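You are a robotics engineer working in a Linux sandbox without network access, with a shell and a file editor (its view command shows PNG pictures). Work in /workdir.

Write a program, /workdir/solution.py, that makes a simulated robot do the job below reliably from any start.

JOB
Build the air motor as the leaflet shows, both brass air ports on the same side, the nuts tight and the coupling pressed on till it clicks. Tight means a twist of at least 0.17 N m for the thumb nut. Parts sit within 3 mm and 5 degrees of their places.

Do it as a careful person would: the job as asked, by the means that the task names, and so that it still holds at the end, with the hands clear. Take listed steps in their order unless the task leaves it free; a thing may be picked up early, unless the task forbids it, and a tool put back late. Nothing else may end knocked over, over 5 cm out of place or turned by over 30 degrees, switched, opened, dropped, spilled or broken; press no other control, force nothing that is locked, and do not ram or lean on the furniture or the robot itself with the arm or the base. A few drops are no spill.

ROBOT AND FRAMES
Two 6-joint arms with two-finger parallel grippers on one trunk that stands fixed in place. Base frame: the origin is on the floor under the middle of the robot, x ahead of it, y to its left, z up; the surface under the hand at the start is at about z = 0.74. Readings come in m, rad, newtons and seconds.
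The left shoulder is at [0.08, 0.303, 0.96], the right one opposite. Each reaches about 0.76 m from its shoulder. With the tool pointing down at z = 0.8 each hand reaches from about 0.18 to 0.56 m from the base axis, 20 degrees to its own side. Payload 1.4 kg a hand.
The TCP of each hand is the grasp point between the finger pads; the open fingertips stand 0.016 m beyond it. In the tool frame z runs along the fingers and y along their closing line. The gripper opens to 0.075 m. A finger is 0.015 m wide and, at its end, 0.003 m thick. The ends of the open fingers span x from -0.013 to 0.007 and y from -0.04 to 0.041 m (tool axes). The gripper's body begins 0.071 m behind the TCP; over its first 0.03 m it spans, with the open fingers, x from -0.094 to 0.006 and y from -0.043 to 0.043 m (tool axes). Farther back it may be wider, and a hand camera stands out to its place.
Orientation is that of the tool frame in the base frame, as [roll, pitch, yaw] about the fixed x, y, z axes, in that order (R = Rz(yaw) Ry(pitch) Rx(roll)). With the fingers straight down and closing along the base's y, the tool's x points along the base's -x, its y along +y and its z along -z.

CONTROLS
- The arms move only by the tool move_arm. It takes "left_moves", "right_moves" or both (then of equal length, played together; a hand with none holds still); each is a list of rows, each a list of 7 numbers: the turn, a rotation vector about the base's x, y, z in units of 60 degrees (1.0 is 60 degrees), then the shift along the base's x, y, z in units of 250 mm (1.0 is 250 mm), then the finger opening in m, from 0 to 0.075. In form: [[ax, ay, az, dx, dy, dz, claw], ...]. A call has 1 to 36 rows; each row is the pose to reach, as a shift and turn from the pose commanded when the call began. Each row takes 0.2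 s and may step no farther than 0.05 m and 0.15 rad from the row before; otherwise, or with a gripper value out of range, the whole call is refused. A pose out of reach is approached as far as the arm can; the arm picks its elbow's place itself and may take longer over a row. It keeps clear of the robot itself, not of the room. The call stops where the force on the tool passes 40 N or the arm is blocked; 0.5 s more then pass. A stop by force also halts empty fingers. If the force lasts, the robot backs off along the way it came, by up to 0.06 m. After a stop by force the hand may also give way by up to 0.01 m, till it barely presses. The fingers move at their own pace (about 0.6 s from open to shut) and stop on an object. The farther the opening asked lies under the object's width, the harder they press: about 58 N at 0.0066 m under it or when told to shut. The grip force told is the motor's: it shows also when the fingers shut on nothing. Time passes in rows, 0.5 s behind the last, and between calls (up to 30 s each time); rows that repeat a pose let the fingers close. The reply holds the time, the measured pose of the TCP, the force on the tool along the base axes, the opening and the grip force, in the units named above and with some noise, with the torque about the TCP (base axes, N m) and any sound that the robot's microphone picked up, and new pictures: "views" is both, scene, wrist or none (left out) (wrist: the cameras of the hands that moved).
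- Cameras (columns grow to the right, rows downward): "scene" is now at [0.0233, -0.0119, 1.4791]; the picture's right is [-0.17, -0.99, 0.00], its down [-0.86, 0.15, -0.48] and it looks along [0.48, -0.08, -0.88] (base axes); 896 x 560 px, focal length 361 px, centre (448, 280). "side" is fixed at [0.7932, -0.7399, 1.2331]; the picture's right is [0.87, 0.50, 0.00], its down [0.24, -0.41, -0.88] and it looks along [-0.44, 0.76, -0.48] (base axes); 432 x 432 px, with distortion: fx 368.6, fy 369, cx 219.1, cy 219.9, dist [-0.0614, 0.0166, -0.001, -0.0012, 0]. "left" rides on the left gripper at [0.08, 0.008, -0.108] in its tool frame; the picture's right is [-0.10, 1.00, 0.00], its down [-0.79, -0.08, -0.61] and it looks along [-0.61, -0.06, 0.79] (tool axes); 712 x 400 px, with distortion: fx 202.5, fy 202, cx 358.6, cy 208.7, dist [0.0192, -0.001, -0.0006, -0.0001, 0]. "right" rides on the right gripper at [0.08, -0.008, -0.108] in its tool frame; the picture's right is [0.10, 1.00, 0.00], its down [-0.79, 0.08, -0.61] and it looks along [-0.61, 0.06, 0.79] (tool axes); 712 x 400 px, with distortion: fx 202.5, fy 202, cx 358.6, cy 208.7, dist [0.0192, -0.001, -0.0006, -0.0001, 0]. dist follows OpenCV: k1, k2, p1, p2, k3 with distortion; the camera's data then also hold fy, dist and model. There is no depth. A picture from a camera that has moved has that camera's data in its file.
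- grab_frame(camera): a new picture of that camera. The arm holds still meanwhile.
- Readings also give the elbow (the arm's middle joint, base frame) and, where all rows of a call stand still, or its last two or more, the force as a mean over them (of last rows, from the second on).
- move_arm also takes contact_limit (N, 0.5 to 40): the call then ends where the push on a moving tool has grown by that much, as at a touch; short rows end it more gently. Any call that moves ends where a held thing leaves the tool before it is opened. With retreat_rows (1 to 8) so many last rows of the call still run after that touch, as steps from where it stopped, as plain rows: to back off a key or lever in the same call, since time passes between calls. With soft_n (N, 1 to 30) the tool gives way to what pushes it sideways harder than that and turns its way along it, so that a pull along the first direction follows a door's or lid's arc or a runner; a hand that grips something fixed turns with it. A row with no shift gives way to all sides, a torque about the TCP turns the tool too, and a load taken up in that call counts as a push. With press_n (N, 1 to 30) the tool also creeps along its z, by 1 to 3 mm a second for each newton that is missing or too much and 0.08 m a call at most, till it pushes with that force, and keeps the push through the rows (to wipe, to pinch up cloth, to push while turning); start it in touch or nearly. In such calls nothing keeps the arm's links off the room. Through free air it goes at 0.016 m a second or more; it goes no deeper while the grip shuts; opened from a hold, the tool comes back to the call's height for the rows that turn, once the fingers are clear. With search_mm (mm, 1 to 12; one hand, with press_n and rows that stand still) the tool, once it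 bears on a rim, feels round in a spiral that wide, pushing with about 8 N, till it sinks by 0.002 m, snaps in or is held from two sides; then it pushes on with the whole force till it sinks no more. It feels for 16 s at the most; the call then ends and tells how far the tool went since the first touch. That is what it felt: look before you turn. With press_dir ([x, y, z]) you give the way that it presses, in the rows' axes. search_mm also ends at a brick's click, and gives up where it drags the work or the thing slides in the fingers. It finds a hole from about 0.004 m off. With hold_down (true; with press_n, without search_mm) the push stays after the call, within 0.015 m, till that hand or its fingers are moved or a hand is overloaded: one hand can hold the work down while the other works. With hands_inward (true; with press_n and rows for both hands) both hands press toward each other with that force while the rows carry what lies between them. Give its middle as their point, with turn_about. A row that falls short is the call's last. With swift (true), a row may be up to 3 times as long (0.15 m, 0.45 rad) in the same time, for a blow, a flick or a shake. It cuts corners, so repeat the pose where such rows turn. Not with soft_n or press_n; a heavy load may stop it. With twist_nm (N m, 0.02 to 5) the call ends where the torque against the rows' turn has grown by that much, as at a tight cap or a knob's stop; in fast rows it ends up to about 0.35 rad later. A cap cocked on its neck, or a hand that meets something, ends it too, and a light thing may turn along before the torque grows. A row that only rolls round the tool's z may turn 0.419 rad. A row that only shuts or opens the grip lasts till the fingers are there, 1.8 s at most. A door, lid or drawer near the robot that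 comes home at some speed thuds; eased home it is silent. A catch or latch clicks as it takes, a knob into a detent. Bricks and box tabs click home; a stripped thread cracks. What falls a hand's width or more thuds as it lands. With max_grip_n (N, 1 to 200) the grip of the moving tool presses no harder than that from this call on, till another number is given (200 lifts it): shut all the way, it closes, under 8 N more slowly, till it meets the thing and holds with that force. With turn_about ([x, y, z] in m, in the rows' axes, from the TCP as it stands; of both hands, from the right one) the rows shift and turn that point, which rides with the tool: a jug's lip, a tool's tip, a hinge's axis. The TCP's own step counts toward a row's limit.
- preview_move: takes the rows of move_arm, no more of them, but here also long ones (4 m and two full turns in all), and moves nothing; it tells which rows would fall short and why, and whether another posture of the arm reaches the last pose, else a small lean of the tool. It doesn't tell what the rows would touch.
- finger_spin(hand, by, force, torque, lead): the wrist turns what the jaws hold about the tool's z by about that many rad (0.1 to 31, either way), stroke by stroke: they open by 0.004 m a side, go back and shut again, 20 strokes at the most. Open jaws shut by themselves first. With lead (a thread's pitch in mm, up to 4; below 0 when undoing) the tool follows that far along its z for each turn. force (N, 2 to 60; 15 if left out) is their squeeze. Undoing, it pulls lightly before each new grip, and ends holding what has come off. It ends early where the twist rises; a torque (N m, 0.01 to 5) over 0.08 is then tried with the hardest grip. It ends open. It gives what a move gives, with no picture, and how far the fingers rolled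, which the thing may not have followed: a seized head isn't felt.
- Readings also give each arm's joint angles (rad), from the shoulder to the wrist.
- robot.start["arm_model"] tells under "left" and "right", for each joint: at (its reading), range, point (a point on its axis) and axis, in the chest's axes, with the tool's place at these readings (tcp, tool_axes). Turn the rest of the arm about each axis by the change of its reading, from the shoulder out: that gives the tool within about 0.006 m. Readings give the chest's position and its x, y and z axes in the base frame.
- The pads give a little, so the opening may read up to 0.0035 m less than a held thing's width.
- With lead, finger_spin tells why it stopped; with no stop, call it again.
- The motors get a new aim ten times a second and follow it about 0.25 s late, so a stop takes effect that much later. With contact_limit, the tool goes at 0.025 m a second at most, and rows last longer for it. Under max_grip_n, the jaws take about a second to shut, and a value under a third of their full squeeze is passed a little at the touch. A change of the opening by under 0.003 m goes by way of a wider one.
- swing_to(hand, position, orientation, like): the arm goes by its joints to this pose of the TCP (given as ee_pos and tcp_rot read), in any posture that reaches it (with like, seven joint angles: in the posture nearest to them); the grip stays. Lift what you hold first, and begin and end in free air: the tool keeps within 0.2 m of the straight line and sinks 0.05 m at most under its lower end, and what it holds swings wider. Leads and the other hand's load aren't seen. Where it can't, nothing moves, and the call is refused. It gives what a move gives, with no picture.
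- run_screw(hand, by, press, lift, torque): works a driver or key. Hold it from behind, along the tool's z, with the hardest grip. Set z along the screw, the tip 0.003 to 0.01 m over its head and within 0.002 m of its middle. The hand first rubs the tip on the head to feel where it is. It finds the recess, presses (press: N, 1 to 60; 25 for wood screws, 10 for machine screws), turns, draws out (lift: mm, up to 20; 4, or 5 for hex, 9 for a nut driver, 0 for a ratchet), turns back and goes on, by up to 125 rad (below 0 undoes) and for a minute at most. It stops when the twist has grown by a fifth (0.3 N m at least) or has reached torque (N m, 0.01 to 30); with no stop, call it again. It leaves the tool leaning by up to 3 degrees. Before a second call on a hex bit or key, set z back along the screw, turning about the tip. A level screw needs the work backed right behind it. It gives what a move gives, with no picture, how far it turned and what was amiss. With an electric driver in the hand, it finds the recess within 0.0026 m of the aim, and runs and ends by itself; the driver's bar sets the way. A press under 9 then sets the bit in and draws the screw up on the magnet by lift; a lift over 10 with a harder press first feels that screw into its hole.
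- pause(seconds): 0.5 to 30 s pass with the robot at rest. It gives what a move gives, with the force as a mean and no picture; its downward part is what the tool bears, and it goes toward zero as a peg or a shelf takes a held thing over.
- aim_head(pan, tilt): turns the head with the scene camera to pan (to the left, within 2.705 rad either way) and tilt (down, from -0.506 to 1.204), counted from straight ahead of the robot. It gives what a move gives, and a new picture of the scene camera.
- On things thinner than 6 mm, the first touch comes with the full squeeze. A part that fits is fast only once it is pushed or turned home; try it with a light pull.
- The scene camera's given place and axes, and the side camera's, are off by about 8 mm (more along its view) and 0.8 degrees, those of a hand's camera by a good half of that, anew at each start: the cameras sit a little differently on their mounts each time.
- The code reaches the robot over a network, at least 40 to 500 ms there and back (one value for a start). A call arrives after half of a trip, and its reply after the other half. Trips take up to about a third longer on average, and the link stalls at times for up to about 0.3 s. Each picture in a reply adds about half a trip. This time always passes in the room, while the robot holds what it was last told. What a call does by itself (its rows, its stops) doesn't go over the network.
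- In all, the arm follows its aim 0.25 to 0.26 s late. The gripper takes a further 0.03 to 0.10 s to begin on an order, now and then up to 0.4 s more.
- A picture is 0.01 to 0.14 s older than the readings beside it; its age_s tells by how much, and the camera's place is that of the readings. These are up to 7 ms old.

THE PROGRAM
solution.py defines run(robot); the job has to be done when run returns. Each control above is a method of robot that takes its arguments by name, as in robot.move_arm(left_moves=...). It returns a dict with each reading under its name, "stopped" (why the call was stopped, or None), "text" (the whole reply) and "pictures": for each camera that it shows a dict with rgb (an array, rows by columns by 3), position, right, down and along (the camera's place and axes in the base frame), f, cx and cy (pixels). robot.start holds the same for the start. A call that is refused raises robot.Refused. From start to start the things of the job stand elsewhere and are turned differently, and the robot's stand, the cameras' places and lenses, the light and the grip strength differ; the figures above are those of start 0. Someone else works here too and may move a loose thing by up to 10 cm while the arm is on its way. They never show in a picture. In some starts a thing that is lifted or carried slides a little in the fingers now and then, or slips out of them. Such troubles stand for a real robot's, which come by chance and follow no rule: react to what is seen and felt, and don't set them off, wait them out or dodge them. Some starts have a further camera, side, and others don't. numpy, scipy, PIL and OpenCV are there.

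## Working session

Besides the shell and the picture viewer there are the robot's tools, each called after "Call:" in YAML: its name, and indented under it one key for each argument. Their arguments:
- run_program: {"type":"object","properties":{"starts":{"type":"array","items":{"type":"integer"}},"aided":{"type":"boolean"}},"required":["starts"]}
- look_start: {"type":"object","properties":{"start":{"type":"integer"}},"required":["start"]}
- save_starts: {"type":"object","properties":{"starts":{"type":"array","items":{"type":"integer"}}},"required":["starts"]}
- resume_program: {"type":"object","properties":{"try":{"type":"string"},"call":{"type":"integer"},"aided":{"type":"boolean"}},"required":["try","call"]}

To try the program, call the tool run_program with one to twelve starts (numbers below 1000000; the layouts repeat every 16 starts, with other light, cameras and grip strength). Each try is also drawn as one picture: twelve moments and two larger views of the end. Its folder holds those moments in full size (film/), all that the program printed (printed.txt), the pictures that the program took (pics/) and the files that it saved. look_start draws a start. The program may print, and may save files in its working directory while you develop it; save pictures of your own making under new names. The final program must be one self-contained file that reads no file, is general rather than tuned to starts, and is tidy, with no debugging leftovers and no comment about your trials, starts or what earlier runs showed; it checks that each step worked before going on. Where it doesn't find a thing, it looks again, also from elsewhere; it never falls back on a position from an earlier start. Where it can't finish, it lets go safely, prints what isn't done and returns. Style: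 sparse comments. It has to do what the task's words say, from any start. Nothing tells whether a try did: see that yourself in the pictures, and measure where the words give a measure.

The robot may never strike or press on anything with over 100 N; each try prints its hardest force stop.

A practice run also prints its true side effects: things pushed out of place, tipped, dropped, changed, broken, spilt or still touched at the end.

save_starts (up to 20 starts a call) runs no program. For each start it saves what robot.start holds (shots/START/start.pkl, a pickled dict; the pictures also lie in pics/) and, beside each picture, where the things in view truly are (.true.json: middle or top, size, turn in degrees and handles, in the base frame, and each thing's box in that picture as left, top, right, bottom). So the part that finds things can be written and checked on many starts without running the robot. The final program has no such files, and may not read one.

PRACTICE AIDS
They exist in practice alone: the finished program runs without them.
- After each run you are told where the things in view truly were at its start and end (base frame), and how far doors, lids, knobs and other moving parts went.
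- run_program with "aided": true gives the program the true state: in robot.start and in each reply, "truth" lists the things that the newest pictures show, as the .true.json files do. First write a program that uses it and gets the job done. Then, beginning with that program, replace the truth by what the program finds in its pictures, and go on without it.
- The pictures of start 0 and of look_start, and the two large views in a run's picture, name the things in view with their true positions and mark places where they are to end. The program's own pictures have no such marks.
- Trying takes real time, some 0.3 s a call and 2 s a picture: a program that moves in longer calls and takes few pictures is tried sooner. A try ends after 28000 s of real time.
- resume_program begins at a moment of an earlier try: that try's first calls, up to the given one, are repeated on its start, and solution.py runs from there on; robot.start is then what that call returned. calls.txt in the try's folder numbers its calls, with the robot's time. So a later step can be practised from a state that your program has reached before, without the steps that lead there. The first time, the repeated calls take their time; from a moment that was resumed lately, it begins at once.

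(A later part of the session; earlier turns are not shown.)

```bash
cd /workdir; cat src/f_arm.py src/g_grasp.py
```

```text
# ---------------------------------------------------------------- moving the arms

STIFFNESS = np.array([80, 80, 80, 40, 10, 10])
STICK = 2.4 * MM


class Trouble(Exception):
    """A step has failed in a way that the caller may be able to mend."""


def camera_mount(side):
    s = 1 if side == "left" else -1
    return rigid(pose(np.array([[-0.0975 * s, -0.7866, -0.6097], [0.9952, -0.077 * s, -0.0597 * s], [0, -0.6126, 0.7904]]),
                      [0.08, 0.008 * s, -0.1066]))


class Arm:
    """One arm. Poses given to it are true poses of the tool."""

    def __init__(self, robot, scene, side):
        self.robot, self.scene, self.side = robot, scene, side
        self.tool = ToolFrame(scene.filter, side, robot.start)
        self.camera = Frame(scene.filter, self.tool, camera_mount(side), spread(4, 0.4))
        self.command, self.opening, self.held, self.other = self.tool.reading, 0.075, None, None
        self.reply, self.load, self.trim, self.grip_gap = robot.start, 0.0, np.zeros(3), 0.0
        self.home = pose(tool_axes(0), [0.24, np.sign(SHOULDER[side][1]) * 0.44, 0.95])
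        scene.tools.append(self.tool)

    def pose(self):
        return self.tool.pose()

    def reach(self, *poses):
        """The room left to the joints' ends and to the other arm's side of the bench."""
        return min(min(self.tool.joints_for(T)[1], 3 * (np.sign(self.home[1, 3]) * T[1, 3] + 0.22)) for T in poses)

    def outward(self, T):
        return unit((T[:3, 3] - SHOULDER[self.side]) * [1, 1, 0])

    def take(self, reply):
        self.reply = reply
        for tool in self.scene.tools:
            tool.read(reply)
        return reply

    def play(self, commands, opening=None, **options):
        self.opening = self.opening if opening is None else opening
        for i in range(0, len(commands), 36):
            part = commands[i:i + 36]
            rows = [[*(rotvec(T[:3, :3] @ self.command[:3, :3].T) / (60 * DEG)).tolist(),
                     *((T[:3, 3] - self.command[:3, 3]) / 0.25).tolist(), float(self.opening)] for T in part]
            reply = self.take(self.robot.move_arm(**{self.side + "_moves": rows}, **options))
            self.command = self.tool.reading if reply["stopped"] else part[-1]
            if self.held and self.tool.shape.gap < 0.45 * self.grip_gap:
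                raise Trouble("the %s slipped out of the fingers" % self.let_go().name)
            if reply["stopped"] and "twist_nm" not in options:
                raise Trouble("the %s arm was stopped: %s" % (self.side, reply["stopped"]))
            if reply["stopped"]:
                break
        return reply

    def let_go(self):
        thing, self.held, self.load = self.held, None, 0.0
        thing.attach(self.scene.world)
        return thing

    def aim(self, T, push=0.0):
        """The joint command that holds the hand at T under its load while it pushes down."""
        q, room = self.tool.joints_for(T)
        if room < -0.01:
            raise Trouble("a pose is out of reach")
        force = (self.load - push) * T[2, :3]
        point = apply(self.held.rel, self.held.shape.middle) if self.held else np.array([0, 0, 0.016])
        return q + jacobian(self.side, q).T @ np.r_[force, np.cross(point, force)] / STIFFNESS

    def follow(self, poses, opening=None, step=0.04, hold=2, push=0.0, **options):
        """Goes through the poses, from each to the next by its joints."""
        commands, q = [self.command], joints(self.side, self.command)
        for T in poses:
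            goal = np.clip(self.aim(T, push), Q_MIN - [0, 0, 0.06, 0, 0, 0], Q_MAX)
            q = goal if q is None else q
            d = twist(commands[-1], forward(self.side, goal))
            n = max(1, int(np.ceil(max(norm(d[:3]) / step, norm(d[3:]) / 0.14))))
            while True:
                part = [forward(self.side, q + (goal - q) * (i + 1) / n) for i in range(n)]
                steps = np.array([twist(a, b) for a, b in zip([commands[-1], *part], part)])
                if norm(steps[:, :3]).max() < 0.048 and norm(steps[:, 3:]).max() < 0.147 or n > 80:
                    break
                n += 1
            commands, q = commands + part, goal
        return self.play(commands[1:] + commands[-1:] * hold, opening, **options)

    def line(self, T, opening=None, step=0.02, **options):
        start = self.pose()
        n = max(1, int(np.ceil(norm(T[:3, 3] - start[:3, 3]) / step)))
        return self.follow([blend(start, T, (i + 1) / n) for i in range(n)], opening, **options)

    def miss(self, T):
        return T[:3, 3] - self.pose()[:3, 3]

    def sink(self, T, gain=0.0, **options):
        """A step down to T. The joints stick, so the command leads by the trim, which is learnt in free air."""
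        self.line(shifted(T, self.trim), **options)
        self.trim = np.clip(self.trim + gain * self.miss(T), -0.012, 0.012)
        return self.miss(T)

    def resync(self, T):
        """Having come to T in free air, takes any large miss as an error in the remembered command."""
        error = forward(self.side, self.tool.joints_for(T)[0]) @ inv(self.tool.reading)
        if norm(self.miss(T)) > 0.007 or norm(rotvec(error[:3, :3])) > 1.5 * DEG:
            self.command = inv(error) @ self.command
            return True
        return False

    def relax(self):
        """Takes the lead out of the command, so that the hand stays where it is when it is shaken."""
        self.follow([self.pose()], hold=1)

    def fingers(self, opening, **options):
        return self.play([self.command], opening, **options)

    def view(self):
        return View(self.robot.grab_frame(camera=self.side)["pictures"][self.side], self.camera)

    def look(self, *wanted, watch=None, **options):
        """Takes a picture and fits it. The held part may have slid, and the watched one may have been moved."""
        view = self.last = self.view()
        if self.held:
            T = self.pose()
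            slide = self.held.variance(spread([0, 0, 4], 0), pose(None, T[:3, 3]))
            self.slid = self.scene.has_moved(view, self.held, slide + self.held.variance(spread([0.5, 0, 0.5], [0, 6, 0]), T))
        if watch:
            self.scene.has_moved(view, watch, watch.variance(spread([6, 6, 0], [0, 0, 8]), pose(None, watch.pose()[:3, 3])))
        return self.scene.fit(view, wanted, **options)

    def surface(self, T=None):
        """Points on the hand, the forearm and the upper arm."""
        T = self.pose() if T is None else T
        t = np.linspace(0, 1, 7)[:, None, None, None]
        hand = [(p[:, None] * t + p * (1 - t)).reshape(-1, 3) for p in Gripper.pieces(self.tool.shape.gap)]
        hand = np.unique(np.round(np.vstack(hand) / 0.008), axis=0) * 0.008
        points = chain(self.side, self.tool.joints_for(T)[0])[1]
        bones = np.vstack([np.linspace(points[i], points[i + 1], 9) for i in (1, 2, 3)])
        ball = 0.04 * unit(np.array(block(*[(-1, 0, 1)] * 3), float))
        return np.vstack([apply(T, hand), (bones[:, None] + ball).reshape(-1, 3)])

    def clearance(self, T, gap, points):
        low = min(apply(T, p)[:, 2].min() for p in Gripper.pieces(gap)[::-1]) - TABLE
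        return min(low, Gripper.distance(apply(inv(T), points), gap))

    def outline(self, T):
        """Corners of the hand and its load."""
        P = np.vstack(Gripper.pieces(self.opening))
        return apply(T, np.vstack([P, apply(self.held.rel, self.held.shape.corners)]) if self.held else P)

    def raised(self, T, level):
        """Poses that take the hand and its load from T up above a level, drawing in where the reach ends."""
        path, inward = [], -self.outward(T)
        need = level - self.outline(T)[:, 2].min()
        for _ in range(int(np.ceil(need / 0.03))):
            T = shifted(T, UP * need / np.ceil(need / 0.03))
            for _ in range(12):
                if self.reach(T) > 0.015:
                    break
                T = shifted(T, inward * 0.004)
            path.append(T)
        return path

    def route_room(self, poses, gap):
        """The least room that the hand and its load have along a route, not counting its tight ends."""
        qs = [self.tool.joints_for(T) for T in poses]
        if min(room for _, room in qs[1:]) < 0:
            return -1.0
        points = np.vstack([self.scene.cloud(self.pose()[:3, 3], 2, self.held), self.other.surface()])
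        load = self.held and ConvexHull(apply(self.held.rel, self.held.shape.corners)).equations
        least = 0.03
        for (a, _), (b, _) in zip(qs, qs[1:]):
            for t in np.linspace(0, 1, int(np.abs(b - a).max() / 0.04) + 2)[1:]:
                T = self.tool.true_pose(a + t * (b - a))
                near = points[np.abs(points - T[:3, 3]).max(1) < 0.28]
                room = self.clearance(T, gap, near)
                if self.held:
                    P = apply(inv(T), near[norm(near - T[:3, 3]) < 0.11])
                    room = min(room, self.outline(T)[:, 2].min() - TABLE, *(P @ load[:, :3].T + load[:, 3]).max(1))
                ends = min(norm(T[:3, 3] - E[:3, 3]) for E in (poses[0], poses[-1]))
                least = min(least, room + max(0, 0.014 - 0.25 * ends))
        return least

    def route(self, T, opening=None):
        """Poses that lead to T through free air, or None."""
        start, best = self.pose(), (0.003, None)
        gap = max(self.tool.shape.gap, self.opening if opening is None else opening)
        routes = [(None, []), (0.835, []), (0.855, []), (0.88, []), (0.86, [self.home])]
        for level, via in routes[int(norm(T[:2, 3] - start[:2, 3]) > 0.04):]:
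            poses = [*self.raised(start, level), *via, *self.raised(T, level)[::-1], T] if level else [T]
            best = max(best, (self.route_room([start, *poses], gap), poses), key=lambda b: b[0])
            if best[0] > 0.012:
                break
        return best[1]

    def travel(self, T, opening=None, route=None):
        route = route or self.route(T, opening)
        if not route:
            raise Trouble("no free way for the %s arm" % self.side)
        self.follow(route, opening, hold=4)
        self.trim = -STICK * UP
        if self.resync(T):
            self.follow([T])
        if norm(self.miss(T)) > 0.025:
            raise Trouble("the %s hand did not get to its place" % self.side)

    def park(self):
        if norm(self.pose()[:3, 3] - self.home[:3, 3]) > 0.02:
            self.travel(self.home)
# ---------------------------------------------------------------- choosing a grip

class Grip:
    """Where a part is gripped: how low the fingertips reach on it, its width there, and from which headings."""

    def __init__(self, tip, width, turns=None, back=0.0, room=22):
        self.tip, self.width, self.back = tip * MM, width * MM, back * MM
        self.turns = None if turns is None else np.array([t + k for t in turns for k in (0, 180)]) * DEG
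        self.wide, self.narrow = min(0.075, self.width + room * MM), self.width + 0.008

    def tool(self, turn, tilt):
        """The tool's pose in the part's frame."""
        R = tool_axes(turn, tilt)
        pad = np.array([4 * MM * np.clip(tilt / (30 * DEG), -1, 1), 0, 0.016])
        return pose(R, rz(turn) @ [-self.back, 0, self.tip] - R @ pad)


GRIPS = {"base": [Grip(5, 54, (-33, 33)), Grip(8, 54, (-33, 33))], "cylinder": [Grip(16, 54, (-33, 33))],
         "plate": [Grip(2.5, 54, (-30, 0, 30)), Grip(6, 54, (-30, 0, 30))], "rotor": [Grip(55, 10, range(0, 180, 15))],
         "bearing": [Grip(4.5, 26)], "nut": [Grip(16, 24)],
         "vane": [Grip(28, 3, (0,), 1.5), Grip(31, 3, (0,), 3), Grip(31.5, 3, (-7, 7), 3)],
         "coupling": [Grip(10, 22), Grip(17, 22, back=2), Grip(25.5, 15, back=2)]}
SHAFT, FLANKS, NUT = Grip(63, 10, range(0, 180, 15)), Grip(44, 55.5, (-8, 0, 8), -1), Grip(18, 24, room=11)
WEIGHTS = {"base": 4.0, "cylinder": 1.7, "plate": 2.5, "rotor": 2.5, "bearing": 0.2, "vane": 0.0, "nut": 0.4, "coupling": 0.3}
TILTS = np.array([0, 10, 20, 30, 38, 45, 50, 55, 60, 62, 64, -15]) * DEG
AROUND = np.arange(-180, 180, 15) * DEG


def strain(arm, T, gap, points, rise, least=0.0025):
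    """The cost of coming down to T from rise above it; infinite where that cannot be done."""
    room = arm.reach(T)
    if room < 0.03:
        return np.inf
    room = min(room, arm.reach(shifted(T, UP * rise)))
    if room < 0.03 or arm.reach(shifted(T, 0.004 * arm.outward(T))) < 0:
        return np.inf
    stretched = arm.reach(shifted(T, 0.012 * arm.outward(T))) < 0
    floor = min(apply(T, p)[:, 2].min() for p in Gripper.BODY) - TABLE - 0.002
    P = apply(inv(T), points)
    free = min(floor, *(Gripper.distance(P - h * T[2, :3], gap) for h in (0, 0.012, 0.03)))
    if free < least:
        return np.inf
    return 0.04 / room + stretched + (floor < 0.007) + 0.003 / (free - least + 0.001) + 0.1 * abs(arm.tool.joints_for(T)[0][5])


class Plan:
    """Which arm takes which thing, the tool's pose on the thing, and the thing's pose at the end."""

    def __init__(self, cost, arm, thing, grip, hold, target):
        self.cost, self.arm, self.thing, self.grip, self.hold, self.target = cost, arm, thing, grip, hold, target


def plan_carry(scene, arms, thing, targets, rise, tilts=(-15, 60), grips=None, headings=AROUND, sweep=0.0, here=None):
    """The best way to take a thing and bring it down to one of the targets, or None."""
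    here, best = thing.pose() if here is None else here, None
    points = [scene.cloud(T[:3, 3], 0.3, thing) for T in (here, targets[0])]
    skin = np.vstack([apply(inv(thing.pose()) @ t.pose(), t.shape.skin) for t in scene.things if t.rides_on(thing)])
    for grip in grips or GRIPS[thing.name]:
        own = skin[skin[:, 2] > grip.tip + 0.03]
        for tilt in TILTS[(TILTS >= tilts[0] * DEG) & (TILTS <= tilts[1] * DEG)]:
            base = 1.5 * tilt ** 2 + 0.3 * (tilt < 0)
            for arm in arms if not best or best.cost > base + 0.4 else ():
                ends = None
                for turn in AROUND if grip.turns is None else grip.turns:
                    hold = grip.tool(turn, tilt)
                    cost = base + strain(arm, here @ hold, grip.wide, points[0], 0.025)
                    if cost == np.inf or Gripper.distance(apply(inv(hold), own), grip.wide, False) < 0.001:
                        continue
                    if grip.turns is not None:
                        ends = [(strain(arm, T @ hold, grip.narrow, points[1], rise, -0.001), T @ hold) for T in targets]
                    elif ends is None:
                        ends = [T @ grip.tool(a, tilt) for T in targets for a in headings]
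                        ends = [(strain(arm, T, grip.narrow, points[1], rise, -0.001), T) for T in ends]
                    more, end = min(ends, key=lambda e: e[0])
                    if sweep and more < np.inf:
                        more += max(strain(arm, here @ pose(rz(a)) @ hold, grip.width, points[0], rise)
                                    for a in np.linspace(0, sweep, 6)[1:-1])
                    if cost + more < (best.cost if best else np.inf):
                        best = Plan(cost + more, arm, thing, grip, hold, end @ inv(hold))
        if best:
            break
    return best
```

```bash
cd /workdir; cat src/h_bench.py src/i_hands.py
```

```text
# ---------------------------------------------------------------- knowing the bench

def note(*words):
    pass


class Bench:
    """Finds the things and keeps track of them."""

    def __init__(self, robot):
        self.robot, self.scene = robot, Scene()
        self.filter, self.world = self.scene.filter, self.scene.world
        self.left, self.right = self.arms = [Arm(robot, self.scene, side) for side in SHOULDER]
        self.left.other, self.right.other = self.right, self.left
        self.neck = Frame(self.filter, None, np.eye(4), np.zeros(6))
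        self.head = Frame(self.filter, self.neck, np.eye(4), spread([6, 6, 10], 0.8))
        self.built, self.top = [], None
        for arm in self.arms:
            match = locate(View(robot.start["pictures"][arm.side], arm.camera), arm.tool, [],
                           self.scene.doubt(arm.camera, arm.tool))
            if match and match.share > 0.4:
                self.filter.commit([term(self.filter, match.outline, match.rel, 1)])

    def overview(self, pan=0.0, tilt=1.0):
        for arm in self.arms:
            arm.park()
        picture = self.robot.aim_head(pan=pan, tilt=tilt)["pictures"]["scene"]
        self.neck.rel = told_pose(picture)
        return View(picture, self.head)

    def peek(self, point, turn=0.0):
        """Brings a free hand's camera near a point, from a heading turned by about that much. Returns the arm."""
        options = []
        for arm in self.arms:
            out = arm.outward(pose(None, point))
            for a, tilt, back in block(np.linspace(-92, 92, 9) * DEG, TILTS[:5], (0.0, 0.04, 0.08, 0.13, 0.2)):
                yaw = np.arctan2(out[1], out[0]) + a
                T = pose(tool_axes(yaw, tilt), [*(point[:2] - back * rz(yaw)[:2, 0]), 0.865])
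                across = max(0, -np.sign(arm.home[1, 3]) * T[1, 3])
                options.append((norm((T @ arm.camera.rel)[:3, 3] - point) + 0.03 * tilt + 0.15 * abs(a - turn) + across, arm, T))
        for _, arm, T in sorted(options, key=lambda o: o[0]):
            if not arm.held and arm.reach(T) > 0.08 and arm.clearance(T, 0.06, self.scene.walls) > 0.025:
                arm.other.park()
                route = arm.route(T, 0.06)
                if route:
                    arm.travel(T, 0.06, route)
                    return arm
        raise Trouble("no hand can look there")

    def settle(self, thing, level=TABLE):
        """Takes in that a thing stands upright on a level."""
        self.filter.constrain(self.world, thing, lambda T: [T[2, 3] - level, T[2, 0], T[2, 1]], [0.05 * MM, 1e-3, 1e-3])

    @staticmethod
    def first_doubt(kind):
        if kind == "bearing":
            return spread([20, 20, 8], [3, 3, 0])
        return spread([20, 20, 0.05], [0.05, 0.05, 9 * bool(SHAPES[kind].period)])

    def survey(self):
        """Finds every thing with the head, then looks at each from near."""
        scene = self.scene
        for pan, tilt in ((0, 1.0), (0.35, 0.9), (-0.35, 0.9), (0, 0.7), (0, 1.2)):
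            view = self.overview(pan, tilt)
            if self.top is None:
                self.top, scene.walls = free_bench(view)
            known = len(scene.things)
            for kind, count in COUNTS.items():
                need = count - len(scene.all(kind))
                for match in detect(view, kind, scene.things, self.top, need + 2)[:need] if need else ():
                    scene.add(kind, match.place, self.first_doubt(kind))
            scene.fit(view, scene.things[known:])
            if len(scene.things) == sum(COUNTS.values()):
                break
        else:
            raise Trouble("not found: " + ", ".join(k for k, n in COUNTS.items() if len(scene.all(k)) < n))
        for y in (-0.06, -0.02, 0.02, 0.06):
            vane = scene.add("vane", np.eye(4), np.zeros(6))
            vane.reset(scene.all("vane rack")[0], pose(None, [0, y, 0.006]), spread([0.8, 0.5, 0.2], [1.5, 1, 1]))
            vane.attach(self.world)
        for thing in sorted(scene.things[:-4], key=lambda t: (t.name != "cylinder", t.name == "bearing", t.pose()[1, 3])):
            self.study(thing)

    def study(self, thing):
        """Looks at a thing from near, and from other sides while there is doubt about it."""
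        for turn in np.array([0, 70, -70, 35, -35]) * DEG:
            if not turn and thing.name in ("nut", "coupling", "rotor", "plate") and 0 < thing.nearest < 0.3:
                return
            arm = self.peek(apply(thing.pose(), thing.shape.middle), turn)
            view = arm.view()
            found = self.scene.fit(view, [] if thing.name == "bearing" else [thing], 5)
            if thing.name == "bearing":
                found.update(self.study_bearing(view, thing))
            for other in found:
                distance = norm(view.camera.pose()[:3, 3] - other.pose()[:3, 3])
                other.nearest = min(other.nearest or 1, distance)
            if thing not in found:
                if not self.find_again(view, thing, 0.14) and turn:
                    break
            elif thing.name == "vane rack":
                return self.scene.fit(view, self.scene.all("vane"), 0)
            elif thing.name == "bearing rack":
                return self.choose(view, thing, [thing.pose(), thing.pose() @ pose(rz(np.pi))], spread([1, 1, 0], [0, 0, 1]))
            elif thing.name == "bearing":
                if turn:
                    return self.rest_bearing(thing)
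            elif thing.name not in PORTS or abs(thing.port) > 25:
                return self.face_port(thing)
        if thing.name in PORTS and thing.nearest:
            return self.face_port(thing)
        raise Trouble("the %s is not to be seen" % thing.name)

    def face_port(self, thing):
        """Turns the model round if the port was seen on its other flank. Says whether it did."""
        if thing.port >= 0:
            return False
        note("  FLIP", thing.name, thing.port)
        thing.turn(rz(np.pi))
        thing.loosen(spread([2, 2, 0], [0, 0, 3]))
        thing.port *= -1
        return True

    def choose(self, view, thing, places, sd):
        """Moves a thing to the one of several poses that the view bears out best."""
        others = self.scene.things + self.scene.tools
        match = locate(view, thing, others, self.scene.doubt(view.camera, thing) + thing.variance(sd), places)
        if match:
            thing.turn((inv(thing.pose()) @ view.camera.pose() @ match.outline.rel)[:3, :3])
            thing.loosen(sd)
        return self.scene.fit(view, [thing], 0)

    def study_bearing(self, view, bearing):
        """A bearing may sit on its peg, lie beside it or lean on it."""
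        T = bearing.pose()
        return self.choose(view, bearing, [T, *(pose(R, T[:3, 3]) for R in LEANS)], spread(1.5, [7, 7, 0]))

    def rest_bearing(self, bearing):
        T, levels = bearing.pose(), TABLE + np.array([0, 0.016, 0.026])
        note("  bearing", show(T))
        if lean(T) < 12 * DEG and np.abs(levels - T[2, 3]).min() < 0.004:
            bearing.loosen(spread(0.5, [3, 3, 0]))
            self.settle(bearing, levels[np.abs(levels - T[2, 3]).argmin()])

    def find_again(self, view, thing, reach):
        """Searches a view for a thing that has left its place."""
        others = [t for t in self.scene.things + self.scene.tools if t is not thing and not getattr(t, "parent", None) is thing]
        matches = detect(view, thing.name, others, self.top * (norm(GRID - thing.pose()[:2, 3]) < reach))
        if matches:
            note("  FOUND", thing.name, show(thing.pose()), "->", show(matches[0].place), "%.2f" % matches[0].score)
            thing.reset(self.world, matches[0].place, self.first_doubt(thing.name))
            thing.port = thing.nearest = 0.0
            self.scene.fit(view, [thing], 0)
        return bool(matches)

    def take_stock(self):
        """Checks with the head that the loose things are where they were, and follows those that are not."""
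        view = self.overview()
        loose = [t for t in self.scene.things if t.parent in (None, self.world) and "rack" not in t.name]
        found = self.scene.fit(view, loose)
        for thing in loose:
            if thing not in found or found[thing].merit < 0.75:
                if self.find_again(view, thing, 0.2) or self.find_again(view, thing, 2):
                    self.study(thing)
# ---------------------------------------------------------------- taking and leaving things

class Hands(Bench):
    def come_to(self, plan, alone=True):
        """Brings the open fingers round a thing."""
        arm, thing, grip, planned = plan.arm, plan.thing, plan.grip, plan.thing.pose()
        whole = self.built[0] if thing in self.built else thing
        if alone:
            arm.other.park()

        def goal(height=0.0):
            return shifted(thing.pose() @ plan.hold, UP * height)

        def check():
            found = arm.look(thing, *self.landmarks(thing), watch=whole)
            d = twist(planned, thing.pose())
            if not (thing in found or thing is whole and len(set(found) & set(self.landmarks(thing))) > 1) \
                    or norm(d[:3]) > 0.008 or norm(d[3:]) > 12 * DEG:
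                raise Trouble("the %s is not where it was" % thing.name)

        top = apply(thing.pose(), thing.shape.corners)[:, 2].max()
        arm.travel(arm.raised(goal(), max(top + 0.02, arm.outline(goal())[:, 2].min() + 0.045))[-1], grip.wide)
        check()
        if self.face_port(thing):
            raise Trouble("the port of the %s is on the other side" % thing.name)
        arm.follow([*arm.raised(goal(0.02), arm.outline(arm.pose())[:, 2].min() - 0.01)[::-1], goal(0.02)])
        arm.sink(goal(0.012), 0.8)
        check()
        arm.sink(goal(0.004), 0.7)
        note("  at grip", mm(arm.sink(goal())))
        arm.relax()
        check()

    def landmarks(self, thing):
        """The parts of the motor that can be seen, if the thing is on it or on its way there."""
        if thing not in self.built and not isinstance(thing.parent, ToolFrame):
            return []
        return [t for t in self.built if t is not thing and t.name not in ("vane", "bearing")]

    def close_on(self, arm, thing, grip):
        arm.grip_gap = gap = arm.fingers(0)[arm.side + "_finger_gap"]
        note("  closed", thing.name, gap)
        if not max(grip.width - 0.005, 0.0008) < gap < grip.width + 0.003:
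            raise Trouble("the fingers missed the %s" % thing.name)

    def pick(self, plan):
        arm, thing, grip = plan.arm, plan.thing, plan.grip
        note("PICK", thing.name, arm.side, "%.2f" % plan.cost, show(thing.pose() @ plan.hold), show(plan.target @ plan.hold))
        self.come_to(plan)
        self.close_on(arm, thing, grip)
        arm.load = sum(WEIGHTS[t.name] for t in self.scene.things if t.rides_on(thing))
        thing.attach(arm.tool)
        arm.held, arm.plan = thing, plan
        thing.loosen(spread([0.4, 2, 0.3], [2, 0.7, 2]), arm.pose())
        arm.tool.forget(0.7)
        point = [0, 0, grip.tip + 0.004]
        self.filter.constrain(arm.tool, thing, lambda T: [apply(T, point)[1], T[1, 2]], [0.2 * MM, 0.4 * DEG])
        if thing.name == "vane":
            self.filter.constrain(arm.tool, thing, lambda T: T[1, 0], 0.3 * DEG)
        self.lift(arm)
        self.see_held(arm)

    def see_held(self, arm, *marks, **options):
        found = arm.look(arm.held, *marks, **options)
        if arm.held not in found:
            raise Trouble("the %s sits askew in the fingers" % arm.held.name)
        return found

    def lift(self, arm, height=0.025):
        """Straight up, and clear of the motor if the load is on it."""
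        level = arm.outline(arm.pose())[:, 2].min() + height
        if arm.held and self.built and arm.held is not self.built[0] \
                and norm(arm.held.pose()[:2, 3] - self.built[0].pose()[:2, 3]) < 0.05:
            level = max(level, self.motor_top() + 0.012)
        path = arm.raised(arm.pose(), level)
        arm.follow(path, step=0.015)
        if not arm.held:
            arm.resync(path[-1])

    def motor_top(self):
        return max(apply(t.pose(), t.shape.corners)[:, 2].max() for t in self.built)

    def release(self, arm, opening):
        arm.load = 0.0
        arm.relax()
        arm.let_go()
        arm.fingers(opening)
        arm.tool.forget(0.7)

    def set_down(self, plan):
        arm, thing = plan.arm, plan.thing

        def goal(height):
            return shifted(plan.target, UP * height) @ inv(thing.rel)

        arm.travel(goal(0.025))
        self.see_held(arm)
        arm.line(goal(0.016))
        arm.sink(goal(0.008), 0.8)
        self.see_held(arm)
        arm.sink(goal(0.001))
        arm.sink(goal(-0.001), push=arm.load, step=0.005)
        note("  set down", mm(arm.miss(goal(0))), state(arm))
        self.release(arm, plan.grip.wide)
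        thing.loosen(spread([1, 1, 3], [3, 3, 1.5]))
        self.settle(thing)
        self.lift(arm, 0.03)
        if thing not in arm.look(thing, watch=thing):
            raise Trouble("the %s did not stay where it was put" % thing.name)

    def free_spots(self, thing, side):
        """Places on the bench, away from the motor, that the hand on that side reaches from above; the best first."""
        P = self.scene.cloud(np.array([0.3, 0, TABLE]), 0.7, thing)[::3, :2]
        spots = np.array(block(np.arange(0.28, 0.45, 0.02), side * np.arange(0.1, 0.45, 0.02), [TABLE]))
        spots = spots[self.top[tuple(np.round((spots[:, :2] - GRID[0, 0]) / CELL).astype(int).T)] > 0]
        room = np.array([min(norm(P - s[:2]).min(), norm(s[:2] - self.site[:2, 3]) - 0.06) for s in spots])
        score = np.minimum(room - thing.shape.radius, 0.07) - 0.15 * norm(spots[:, :2] - [0.36, 0.2 * side])
        return spots[np.argsort(-score)]

    def aside(self, thing, then=None):
        """A plan to put a thing on a free spot; if possible so that `then` finds a way on from there."""
        side, best = np.sign(thing.pose()[1, 3]) or 1, None
        turns = AROUND[::2] if thing.shape.period else [0]
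        for spot in (*self.free_spots(thing, side)[:9:4], self.free_spots(thing, -side)[0]):
            targets = [pose(rz(a), spot) for a in turns]
            first = plan_carry(self.scene, self.arms, thing, targets, 0.025)
            best = best or first
            if first and (not then or then(first.target)):
                return first
            targets = [T for T in targets[:len(targets) * bool(first and thing.shape.period)] if then(T)]
            plan = targets and plan_carry(self.scene, self.arms, thing, targets, 0.025)
            if plan:
                return plan
        if not best:
            raise Trouble("no hand can take the %s" % thing.name)
        return best

    def fetch(self, thing, targets, rise, tilts=(-15, 60), headings=AROUND):
        """Takes a thing so that it can be put on one of the targets, moving it nearer first if need be."""
        def way(here=None):
            return plan_carry(self.scene, self.arms, thing, targets(), rise, tilts, None, headings, here=here)

        for _ in range(3):
            plan = way()
            if plan:
                self.pick(plan)
                return plan
            if thing.name == "vane":
                break
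            note("RELAY")
            plan = self.aside(thing, way)
            self.pick(plan)
            self.set_down(plan)
        raise Trouble("no hand can bring the %s to its place" % thing.name)

    def put_away(self, arm):
        """Leaves what a hand holds on a free spot."""
        thing, plan = arm.held, arm.plan
        self.lift(arm)
        for spot in self.free_spots(thing, np.sign(SHOULDER[arm.side][1]))[::4]:
            points = self.scene.cloud(spot, 0.3, thing)
            cost, a = min((strain(arm, pose(rz(a), spot) @ inv(thing.rel), plan.grip.wide, points, 0.025, -0.001), a)
                          for a in AROUND)
            if cost < np.inf:
                plan.target = pose(rz(a), spot)
                return self.set_down(plan)
        raise Trouble("there is no place to leave the %s" % thing.name)

    def clear_hands(self):
        for arm in sorted(self.arms, key=lambda a: -a.pose()[2, 3]):
            if arm.held:
                self.put_away(arm)
            elif arm.outline(arm.pose())[:, 2].min() < 0.85:
                arm.relax()
                arm.fingers(max(arm.opening, min(0.075, arm.tool.shape.gap + 0.012)))
                self.lift(arm, 0.855 - arm.outline(arm.pose())[:, 2].min())
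            arm.park()
```

```bash
cd /workdir; cat src/j_job.py src/k_run.py
```

```text
# ---------------------------------------------------------------- the job

class Seat:
    """Where a part belongs on another, and heights over that: where it first meets something, and the way down."""

    def __init__(self, on, place, entry, stages, play, tilts=(-15, 30), turn=0.0, headings=AROUND):
        self.on, self.rel, self.play = on, pose(rz(turn), np.array(place) * MM), play
        self.entry, self.stages, self.tilts, self.headings = entry * MM, np.array(stages) * MM, tilts, headings
        self.rise = self.entry - self.stages[-1] + 0.02

    def pose(self):
        return self.on.pose() @ self.rel

    def targets(self, thing):
        turns = np.arange(0, 2 * np.pi - 0.01, thing.shape.period or 2 * np.pi)
        return [self.pose() @ pose(rz(a), UP * self.stages[-1]) for a in turns]


PITCH, LEAD_IN, TIGHT = 1 * MM, 6 * MM, 0.44
ROLL_STIFFNESS = 7.0
TRIES = 5


class Job(Hands):
    # ------------------------------------------------------------ lowering a part into its seat

    def over(self, plan, seat, height, offset=(0, 0), turn=0.0):
        """The tool's pose that holds the part at a height over its seat."""
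        return seat.pose() @ plan.turn @ pose(rz(turn), [*offset, height]) @ inv(plan.thing.rel)

    @staticmethod
    def height(thing, seat):
        return (inv(seat.pose()) @ thing.pose())[2, 3]

    def see_both(self, arm):
        marks = self.landmarks(arm.held)
        if not set(self.see_held(arm, *marks, watch=self.base)) & set(marks):
            raise Trouble("the motor is not where it was")

    def carry_to(self, thing, seat):
        plan = self.fetch(thing, lambda: seat.targets(thing), seat.rise, seat.tilts, seat.headings)
        plan.turn = pose(rz(heading(inv(seat.pose()) @ plan.target)))
        arm, T = plan.arm, self.over(plan, seat, seat.entry + 0.02)
        arm.travel([T, *arm.raised(T, self.motor_top() + 0.012)][-1])
        self.see_both(arm)
        return plan

    def line_up(self, plan, seat):
        """Brings the part to rest just over the opening."""
        arm = plan.arm

        def goal(height):
            return self.over(plan, seat, seat.entry + height)

        for _ in range(3):
            arm.line(goal(0.016))
            arm.trim = -STICK * UP
            arm.sink(goal(0.009), 0.8)
            arm.sink(goal(0.005), 0.6)
            self.see_both(arm)
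            if norm(arm.miss(goal(0.005))) < 0.003:
                break
        arm.sink(goal(0.003), 0.5)
        note("  lined up", mm(arm.sink(goal(0.0015), 0.5)), state(arm))

    def wiggle(self, plan, seat, height, radius, push):
        """Pushes the part toward a height while circling and twisting it, which frees it from a chamfer."""
        arm, turn = plan.arm, (1.5 if plan.thing.shape.period else 6) * DEG
        angles = np.arange(19) * np.pi / 3
        radii = radius * np.minimum(angles / (2 * np.pi), 1) * np.minimum((angles[-1] - angles) / 3, 1)
        poses = [self.over(plan, seat, height, r * rz(a)[:2, 0], turn * np.sin(a * 2 / 3)) for a, r in zip(angles, radii)]
        arm.follow([shifted(T, arm.trim * [1, 1, 0]) for T in poses], push=push)

    def lower(self, plan, seat, height, radii=(0.002, 0.004), slack=0.002):
        """Lets the part down to a height. Says whether it got there."""
        plan.arm.sink(self.over(plan, seat, height), step=0.003)
        note("  lower", plan.thing.name, mm(height), mm((inv(seat.pose() @ plan.turn) @ plan.thing.pose())[:3, 3]), state(plan.arm))
        for radius in radii:
            if self.height(plan.thing, seat) < height + slack:
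                break
            self.wiggle(plan, seat, height, radius, 2)
            self.base.loosen(spread([0.7, 0.7, 0], [0, 0, 1]))
            note("  wiggle", mm(radius), mm((inv(seat.pose() @ plan.turn) @ plan.thing.pose())[:3, 3]), state(plan.arm))
        return self.height(plan.thing, seat) < height + slack

    def insert(self, thing, seat):
        """Fetches a part and lowers it as far as it goes. Returns the plan, with the part still held."""
        plan = self.carry_to(thing, seat)
        for _ in range(3):
            self.line_up(plan, seat)
            if self.lower(plan, seat, seat.stages[0]):
                break
            thing.loosen(spread([0.4, 0, 0.4], [0, 1.5, 0]), plan.arm.pose())
        else:
            raise Trouble("the %s does not go in" % thing.name)
        for height in seat.stages[1:]:
            if not self.lower(plan, seat, height):
                raise Trouble("the %s sticks" % thing.name)
        return plan

    def leave(self, plan, seat, height=0.0):
        """Lets go of a part that is to end at a height over its seat."""
        self.release(plan.arm, plan.grip.narrow)
        self.lift(plan.arm, 0.03)
        plan.thing.reset(seat.on, seat.rel @ plan.turn @ pose(None, UP * height), seat.play)
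        self.built.append(plan.thing)

    def inspect(self, arm, thing, seat):
        """The part's height over its seat, as the hand's camera sees it; infinite if it is not there."""
        self.base.loosen(spread([0.7, 0.7, 0], [0, 0, 0.7]))
        thing.loosen(spread([0.2, 0.2, 4], [1.5, 1.5, 0]))
        found = arm.look(thing, *self.landmarks(thing), watch=self.base)
        note("INSPECT", thing.name, thing in found, show(inv(seat.pose()) @ thing.pose()))
        return self.height(thing, seat) if thing in found else np.inf

    def confirm(self, plan, seat, most, height=0.0):
        """Makes sure that a part that was left is down in its seat."""
        thing = plan.thing
        if self.inspect(plan.arm, thing, seat) > height + most:
            arm = self.peek(seat.pose()[:3, 3], 40 * DEG)
            if self.inspect(arm, thing, seat) > height + most:
                self.built.remove(thing)
                thing.attach(self.world)
                raise Trouble("the %s is not in its seat" % thing.name)
        thing.reset(seat.on, seat.rel @ plan.turn @ pose(None, UP * height), seat.play)

    def press(self, arm, T, opening, force):
        """Pushes down with the fingertips, which end at the tool pose T."""
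        arm.line(shifted(T, UP * 0.022), opening)
        arm.trim = -STICK * UP
        arm.sink(shifted(T, UP * 0.014), 0.8)
        arm.sink(T, step=0.004)
        note("  press", mm(arm.sink(T, push=force, step=0.008)), state(arm))
        arm.relax()
        self.lift(arm, 0.03)

    # ------------------------------------------------------------ the steps

    def loose(self, kind):
        return min((t for t in self.scene.all(kind) if t not in self.built), key=lambda t: norm(t.pose()[:2, 3] - [0.3, 0]))

    def choose_site(self):
        """The motor is built where both hands reach it, its ports facing away, so that each can work at one stud."""
        self.base = self.scene.all("base")[0]

        def cost(spot):
            return 8 * norm(spot[:2] - [0.34, 0]) + sum(1 + 9 * ("rack" in t.name) for t in self.in_the_way(spot))

        self.site = pose(rz(np.pi / 2), min(np.array(block((0.32, 0.34, 0.36), np.linspace(-0.04, 0.04, 5), [TABLE])), key=cost))

    def in_the_way(self, spot):
        return [t for t in self.scene.things if not t.rides_on(self.base)
                and norm(apply(t.pose(), t.shape.skin)[:, :2] - spot[:2]).min() < 0.05 + 0.5 * t.shape.height]

    def place_base(self):
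        d = twist(self.site, self.base.pose())
        if norm(d[:3]) > 0.03 or norm(d[3:]) > 20 * DEG:
            for thing in self.in_the_way(self.site[:3, 3]):
                if "rack" not in thing.name:
                    plan = self.aside(thing)
                    self.pick(plan)
                    self.set_down(plan)
            self.set_down(self.fetch(self.base, lambda: [self.site], 0.025))
            if self.face_port(self.base):
                raise Trouble("the port of the base is on the other side")
        self.built = self.built or [self.base]

    def fit_part(self, kind, seat):
        plan = self.insert(self.loose(kind), seat)
        arm = plan.arm
        note("  home", mm(arm.sink(self.over(plan, seat, 0), push=arm.load + 3)), state(arm))
        self.leave(plan, seat)
        self.confirm(plan, seat, 0.003)

    def fit_cylinder(self):
        self.fit_part("cylinder", Seat(self.base, [0, 0, 16], 66, (60, 48, 36, 24, 12, 4, 0), spread([0.4, 0.4, 0.1], [0.1, 0.1, 0.7])))

    def fit_rotor(self):
        self.fit_part("rotor", Seat(self.base, [0, 0, 7.3], 39.5, (33, 22, 11, 4, 0), spread([0.4, 0.4, 0.2], [0.3, 0.3, 2])))

    def fit_plate(self):
        self.fit_part("plate", Seat(self.base, [0, 0, 56], 28.5, (25, 20, 12, 4, 0), spread([0.5, 0.5, 0.1], [0.1, 0.1, 0.9])))

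    def fit_bearing(self, upper):
        if upper:
            seat = Seat(self.base, [0, 0, 62], 22.5, (17, 9.5), spread([0.5, 0.5, 0.1], 0.2), (-15, 45))
        else:
            seat = Seat(self.base, [0, 0, 8], 8, (4,), spread([0.15, 0.15, 0.1], 0.2), (-15, 38), headings=(0, np.pi))
        plan = self.insert(self.loose("bearing"), seat)
        self.leave(plan, seat)
        arm = plan.arm
        self.press(arm, pose(tool_axes(heading(arm.pose()) + np.pi), seat.pose()[:3, 3] + UP * 0.024), 0.016, 6)
        arm.fingers(0.04)
        self.confirm(plan, seat, 0.0035)

    def turn_for(self, slot):
        """The turn of the rotor that brings a slot to the wide side of the bore."""
        return wrap(np.pi / 2 - heading(self.scene.all("rotor")[0].rel) - slot * np.pi / 2)

    def turn_rotor(self, by):
        rotor = self.scene.all("rotor")[0]
        if abs(by) < 8 * DEG:
            return
        plan = plan_carry(self.scene, self.arms, rotor, [rotor.pose() @ pose(rz(by))], 0.02, (0, 0), [SHAFT], sweep=by)
        if not plan:
            raise Trouble("no hand can turn the rotor")
        arm = plan.arm
        note("TURN", by / DEG, arm.side)
        self.come_to(plan)
        self.close_on(arm, rotor, SHAFT)
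        hold, start = inv(rotor.pose()) @ arm.pose(), arm.pose()
        arm.follow([rotor.pose() @ pose(rz(a)) @ hold for a in np.linspace(0, by, 2 + int(abs(by) / 0.13))[1:]])
        rotor.turn(rz(by + wrap(heading(arm.pose()) - heading(start) - by)))
        arm.relax()
        arm.fingers(SHAFT.wide)
        rotor.loosen(spread([0.2, 0.2, 0.1], [0.3, 0.3, 3]))
        self.base.loosen(spread([0.5, 0.5, 0], [0, 0, 0.7]))
        self.lift(arm)
        arm.look(rotor, *self.landmarks(rotor))
        note("  rotor", show(rotor.rel))

    def fit_vane(self, number):
        rotor, vane = self.scene.all("rotor")[0], self.loose("vane")
        if not any(t.name == "vane" for t in self.built):
            self.first_slot = round(self.turn_for(0) / (np.pi / 2))
        slot = self.first_slot - number
        a = slot * np.pi / 2
        seat = Seat(rotor, [14.4 * np.cos(a), 14.4 * np.sin(a), 8.7], 39.5, (33.5, 26, 16),
                    spread([1.2, 0.2, 0.3], [0.5, 1.5, 2]), (30, 65), a)

        def reached(by):
            turn = rotor.pose() @ pose(rz(by)) @ inv(rotor.pose())
            return plan_carry(self.scene, self.arms, vane, [turn @ T for T in seat.targets(vane)], seat.rise, seat.tilts)

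        turns = wrap(self.turn_for(slot) + np.array([0, 20, -20, 35, -35, 48, -48]) * DEG)
        self.turn_rotor(next((by for by in turns if reached(by - 5 * DEG) and reached(by + 5 * DEG)), turns[0]))
        plan = self.insert(vane, seat)
        self.leave(plan, seat)
        if self.inspect(plan.arm, plan.thing, seat) > 0.005:
            self.press(plan.arm, pose(plan.arm.pose()[:3, :3], seat.pose()[:3, 3] + UP * 0.042 - 0.016 * plan.arm.pose()[:3, 2]), 0.001, 3)
            self.confirm(plan, seat, 0.005)
        plan.thing.reset(rotor, seat.rel, seat.play)

    def nut_seat(self, stud):
        return Seat(self.base, [stud, 0, 70], 12, (7,), spread([0.15, 0.15, 0.3], 0.1), (-15, 45))

    def start_nut(self, stud):
        seat = self.nut_seat(stud)
        plan = self.insert(self.loose("nut"), seat)
        plan.arm.sink(self.over(plan, seat, LEAD_IN), push=2)
        self.leave(plan, seat, LEAD_IN)
        self.confirm(plan, seat, 0.003, LEAD_IN)

    def nut_on(self, stud):
        nut = next(t for t in self.built if t.name == "nut" and t.rel[0, 3] * stud > 0)
        return nut, self.left if nut.pose()[1, 3] > self.base.pose()[1, 3] else self.right

    @staticmethod
    def on_nut(nut, yaw):
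        return pose(None, nut.pose()[:3, 3]) @ NUT.tool(yaw, 0)

    def roll(self, arm, nut, to, lead=0.0, **options):
        """Turns the hand round the nut's axis to a heading. Returns the reply and how far it went clockwise."""
        out = np.arctan2(*arm.outward(nut.pose())[1::-1])

        def now():
            return out + wrap(heading(arm.pose()) + np.pi - out)

        start = now()
        steps = np.linspace(start, to, 2 + int(abs(to - start) / 0.135))[1:]
        reply = arm.follow([shifted(self.on_nut(nut, a), UP * lead * (a - start) / (2 * np.pi)) for a in steps], **options)
        return reply, start - now()

    def grip_nut(self, arm, nut, yaw):
        self.roll(arm, nut, yaw)
        self.base.loosen(spread([0.7, 0.7, 0], [0, 0, 2]))
        if nut not in arm.look(nut, *self.landmarks(nut), watch=self.base):
            raise Trouble("the nut is not to be seen")
        arm.line(self.on_nut(nut, yaw))
        self.close_on(arm, nut, NUT)

    @staticmethod
    def free_nut(arm):
        arm.relax()
        arm.fingers(NUT.wide)

    def stroke(self, arm, nut, first, last, twist_nm):
        """One turn of the nut by the fingers. Says whether the twist rose."""
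        self.grip_nut(arm, nut, first)
        reply, turned = self.roll(arm, nut, last, PITCH, push=5, twist_nm=twist_nm)
        nut.rel = shifted(nut.rel, -UP * PITCH * turned / (2 * np.pi))
        nut.loosen(spread([0, 0, 0.1], 0))
        note("  stroke", round(turned / DEG), "height", mm(nut.rel[2, 3] - 0.07), state(arm))
        self.free_nut(arm)
        return bool(reply["stopped"])

    def reach_nut(self, arm, nut, yaw, alone):
        self.come_to(Plan(0, arm, nut, NUT, inv(nut.pose()) @ self.on_nut(nut, yaw), None), alone)

    def run_nut_down(self, stud):
        """Spins a nut till it is about a turn from the plate."""
        nut, arm = self.nut_on(stud)
        out = np.arctan2(*arm.outward(nut.pose())[1::-1])

        def span():
            ends = []
            for sign in (1, -1):
                ways = out + sign * np.arange(0, 125, 5) * DEG
                ends.append(ways[max(0, np.argmin([arm.reach(self.on_nut(nut, a)) > 0.09 for a in ways] + [0]) - 1)])
            return ends

        self.reach_nut(arm, nut, out, True)
        for _ in range(30):
            first, last = span()
            spare = (nut.rel[2, 3] - 0.07 - 0.6 * MM) / PITCH * 2 * np.pi
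            if spare < 0.6 or self.stroke(arm, nut, first, max(last, first - spare), 0.28):
                return self.clear_hands()
        raise Trouble("the nut does not run down")

    def hold_motor(self, arm):
        plan = plan_carry(self.scene, [arm], self.base, [self.base.pose()], 0.025, (59, 61), [FLANKS])
        if not plan:
            raise Trouble("no hand can hold the motor")
        note("HOLD", show(self.base.pose() @ plan.hold))
        self.come_to(plan)
        self.close_on(arm, self.base, FLANKS)
        arm.relax()
        self.base.loosen(spread([1.5, 1.5, 0], [0, 0, 2]))
        arm.look(*self.landmarks(self.base), watch=self.base)

    def tighten(self, stud):
        """One hand holds the motor by its flanks while the other turns the nut home."""
        nut, arm = self.nut_on(stud)
        self.hold_motor(arm.other)
        middle = wrap(heading(arm.other.pose()) + np.pi / 2, np.pi) + np.sign(SHOULDER[arm.side][1]) * 33 * DEG
        first, last = middle + 29 * DEG, middle - 29 * DEG
        self.reach_nut(arm, nut, first, False)
        for _ in range(30):
            if self.stroke(arm, nut, first, last, 0.28) and self.pull_tight(arm, nut, first, last):
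                break
        else:
            raise Trouble("the nut does not get tight")
        seated = self.inspect(arm, nut, self.nut_seat(stud)) < 0.0025
        self.clear_hands()
        if not seated:
            raise Trouble("the nut jams above the plate")

    def pull_tight(self, arm, nut, first, last):
        """Winds up the soft wrist by the angle that the wanted twist takes, till the nut follows no more."""
        self.grip_nut(arm, nut, first)
        twists, angle = [], TIGHT / ROLL_STIFFNESS + 0.9 * DEG
        while len(twists) < 30 and wrap(heading(arm.pose()) + np.pi - last) > 0:
            reply = arm.follow([self.on_nut(nut, heading(arm.pose()) + np.pi - angle)], hold=4)
            twists.append(reply[arm.side + "_torque"][2])
            note("  tight %.1f %.2f" % (heading(arm.pose()) / DEG, twists[-1]), "holder", reply[arm.other.side + "_torque"][2], "lag %.2f" % (rotvec(arm.command[:3, :3] @ arm.tool.reading[:3, :3].T)[2] / DEG))
            if len(twists) > 2 and (np.mean(twists[-2:]) > TIGHT or max(twists[-3:]) < 0.55 * TIGHT):
                break
        self.free_nut(arm)
        return np.mean(twists[-2:]) > 0.9 * TIGHT

    def fit_coupling(self):
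        seat = Seat(self.base, [0, 0, 72], 12.5, (8.5,), spread([0.5, 0.5, 0.3], 0.5), (0, 10))
        plan = self.insert(self.loose("coupling"), seat)
        arm, snapped = plan.arm, False
        for push in np.arange(4, 29, 3):
            arm.sink(self.over(plan, seat, max(0, self.height(plan.thing, seat) - 0.002)), push=push, step=0.01)
            note("  push", push, mm(self.height(plan.thing, seat)), state(arm))
            if snapped:
                break
            snapped = "snap" in arm.reply["text"] or "click" in arm.reply["text"]
        here = arm.pose()
        for push in (0.6 * push, 0.3 * push, 0):
            arm.follow([here], push=push, hold=0)
        if not snapped:
            raise Trouble("the coupling did not click")
        self.leave(plan, seat)
        self.confirm(plan, seat, 0.004)

    def steps(self):
        yield "placing the base", self.place_base
        yield "the lower bearing", lambda: self.fit_bearing(False)
        yield "the cylinder", self.fit_cylinder
        yield "the rotor", self.fit_rotor
        for number in range(4):
            yield "vane %d" % (number + 1), lambda n=number: self.fit_vane(n)
        for slot in (4, 5):
            yield "turning the vanes in", lambda s=slot: self.turn_rotor(self.turn_for(self.first_slot - s))
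        yield "the end plate", self.fit_plate
        yield "the upper bearing", lambda: self.fit_bearing(True)
        for name, step in (("starting", self.start_nut), ("running down", self.run_nut_down), ("tightening", self.tighten)):
            for number, stud in enumerate(STUDS):
                yield "%s nut %d" % (name, number + 1), lambda f=step, s=stud: f(s)
        yield "the coupling", self.fit_coupling

    def attempt(self, step):
        for number in range(TRIES):
            try:
                if number:
                    self.clear_hands()
                    self.take_stock()
                self.place_base()
                return step()
            except Trouble as trouble:
                note("TROUBLE", trouble)
                if number == TRIES - 1:
                    raise
def run(robot):
    job = Job(robot)
    steps, done = list(job.steps()), 0
    try:
        job.survey()
        job.choose_site()
        for _, step in steps:
            job.attempt(step)
            done += 1
    except (Trouble, robot.Refused) as trouble:
        print("Stopped: %s. Not done: %s." % (trouble, ", ".join(name for name, _ in steps[done:])))
    try:
        job.clear_hands()
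    except (Trouble, robot.Refused) as trouble:
        print("The hands are not clear: %s." % trouble)
    if done == len(steps):
        print("The air motor is built.")
```

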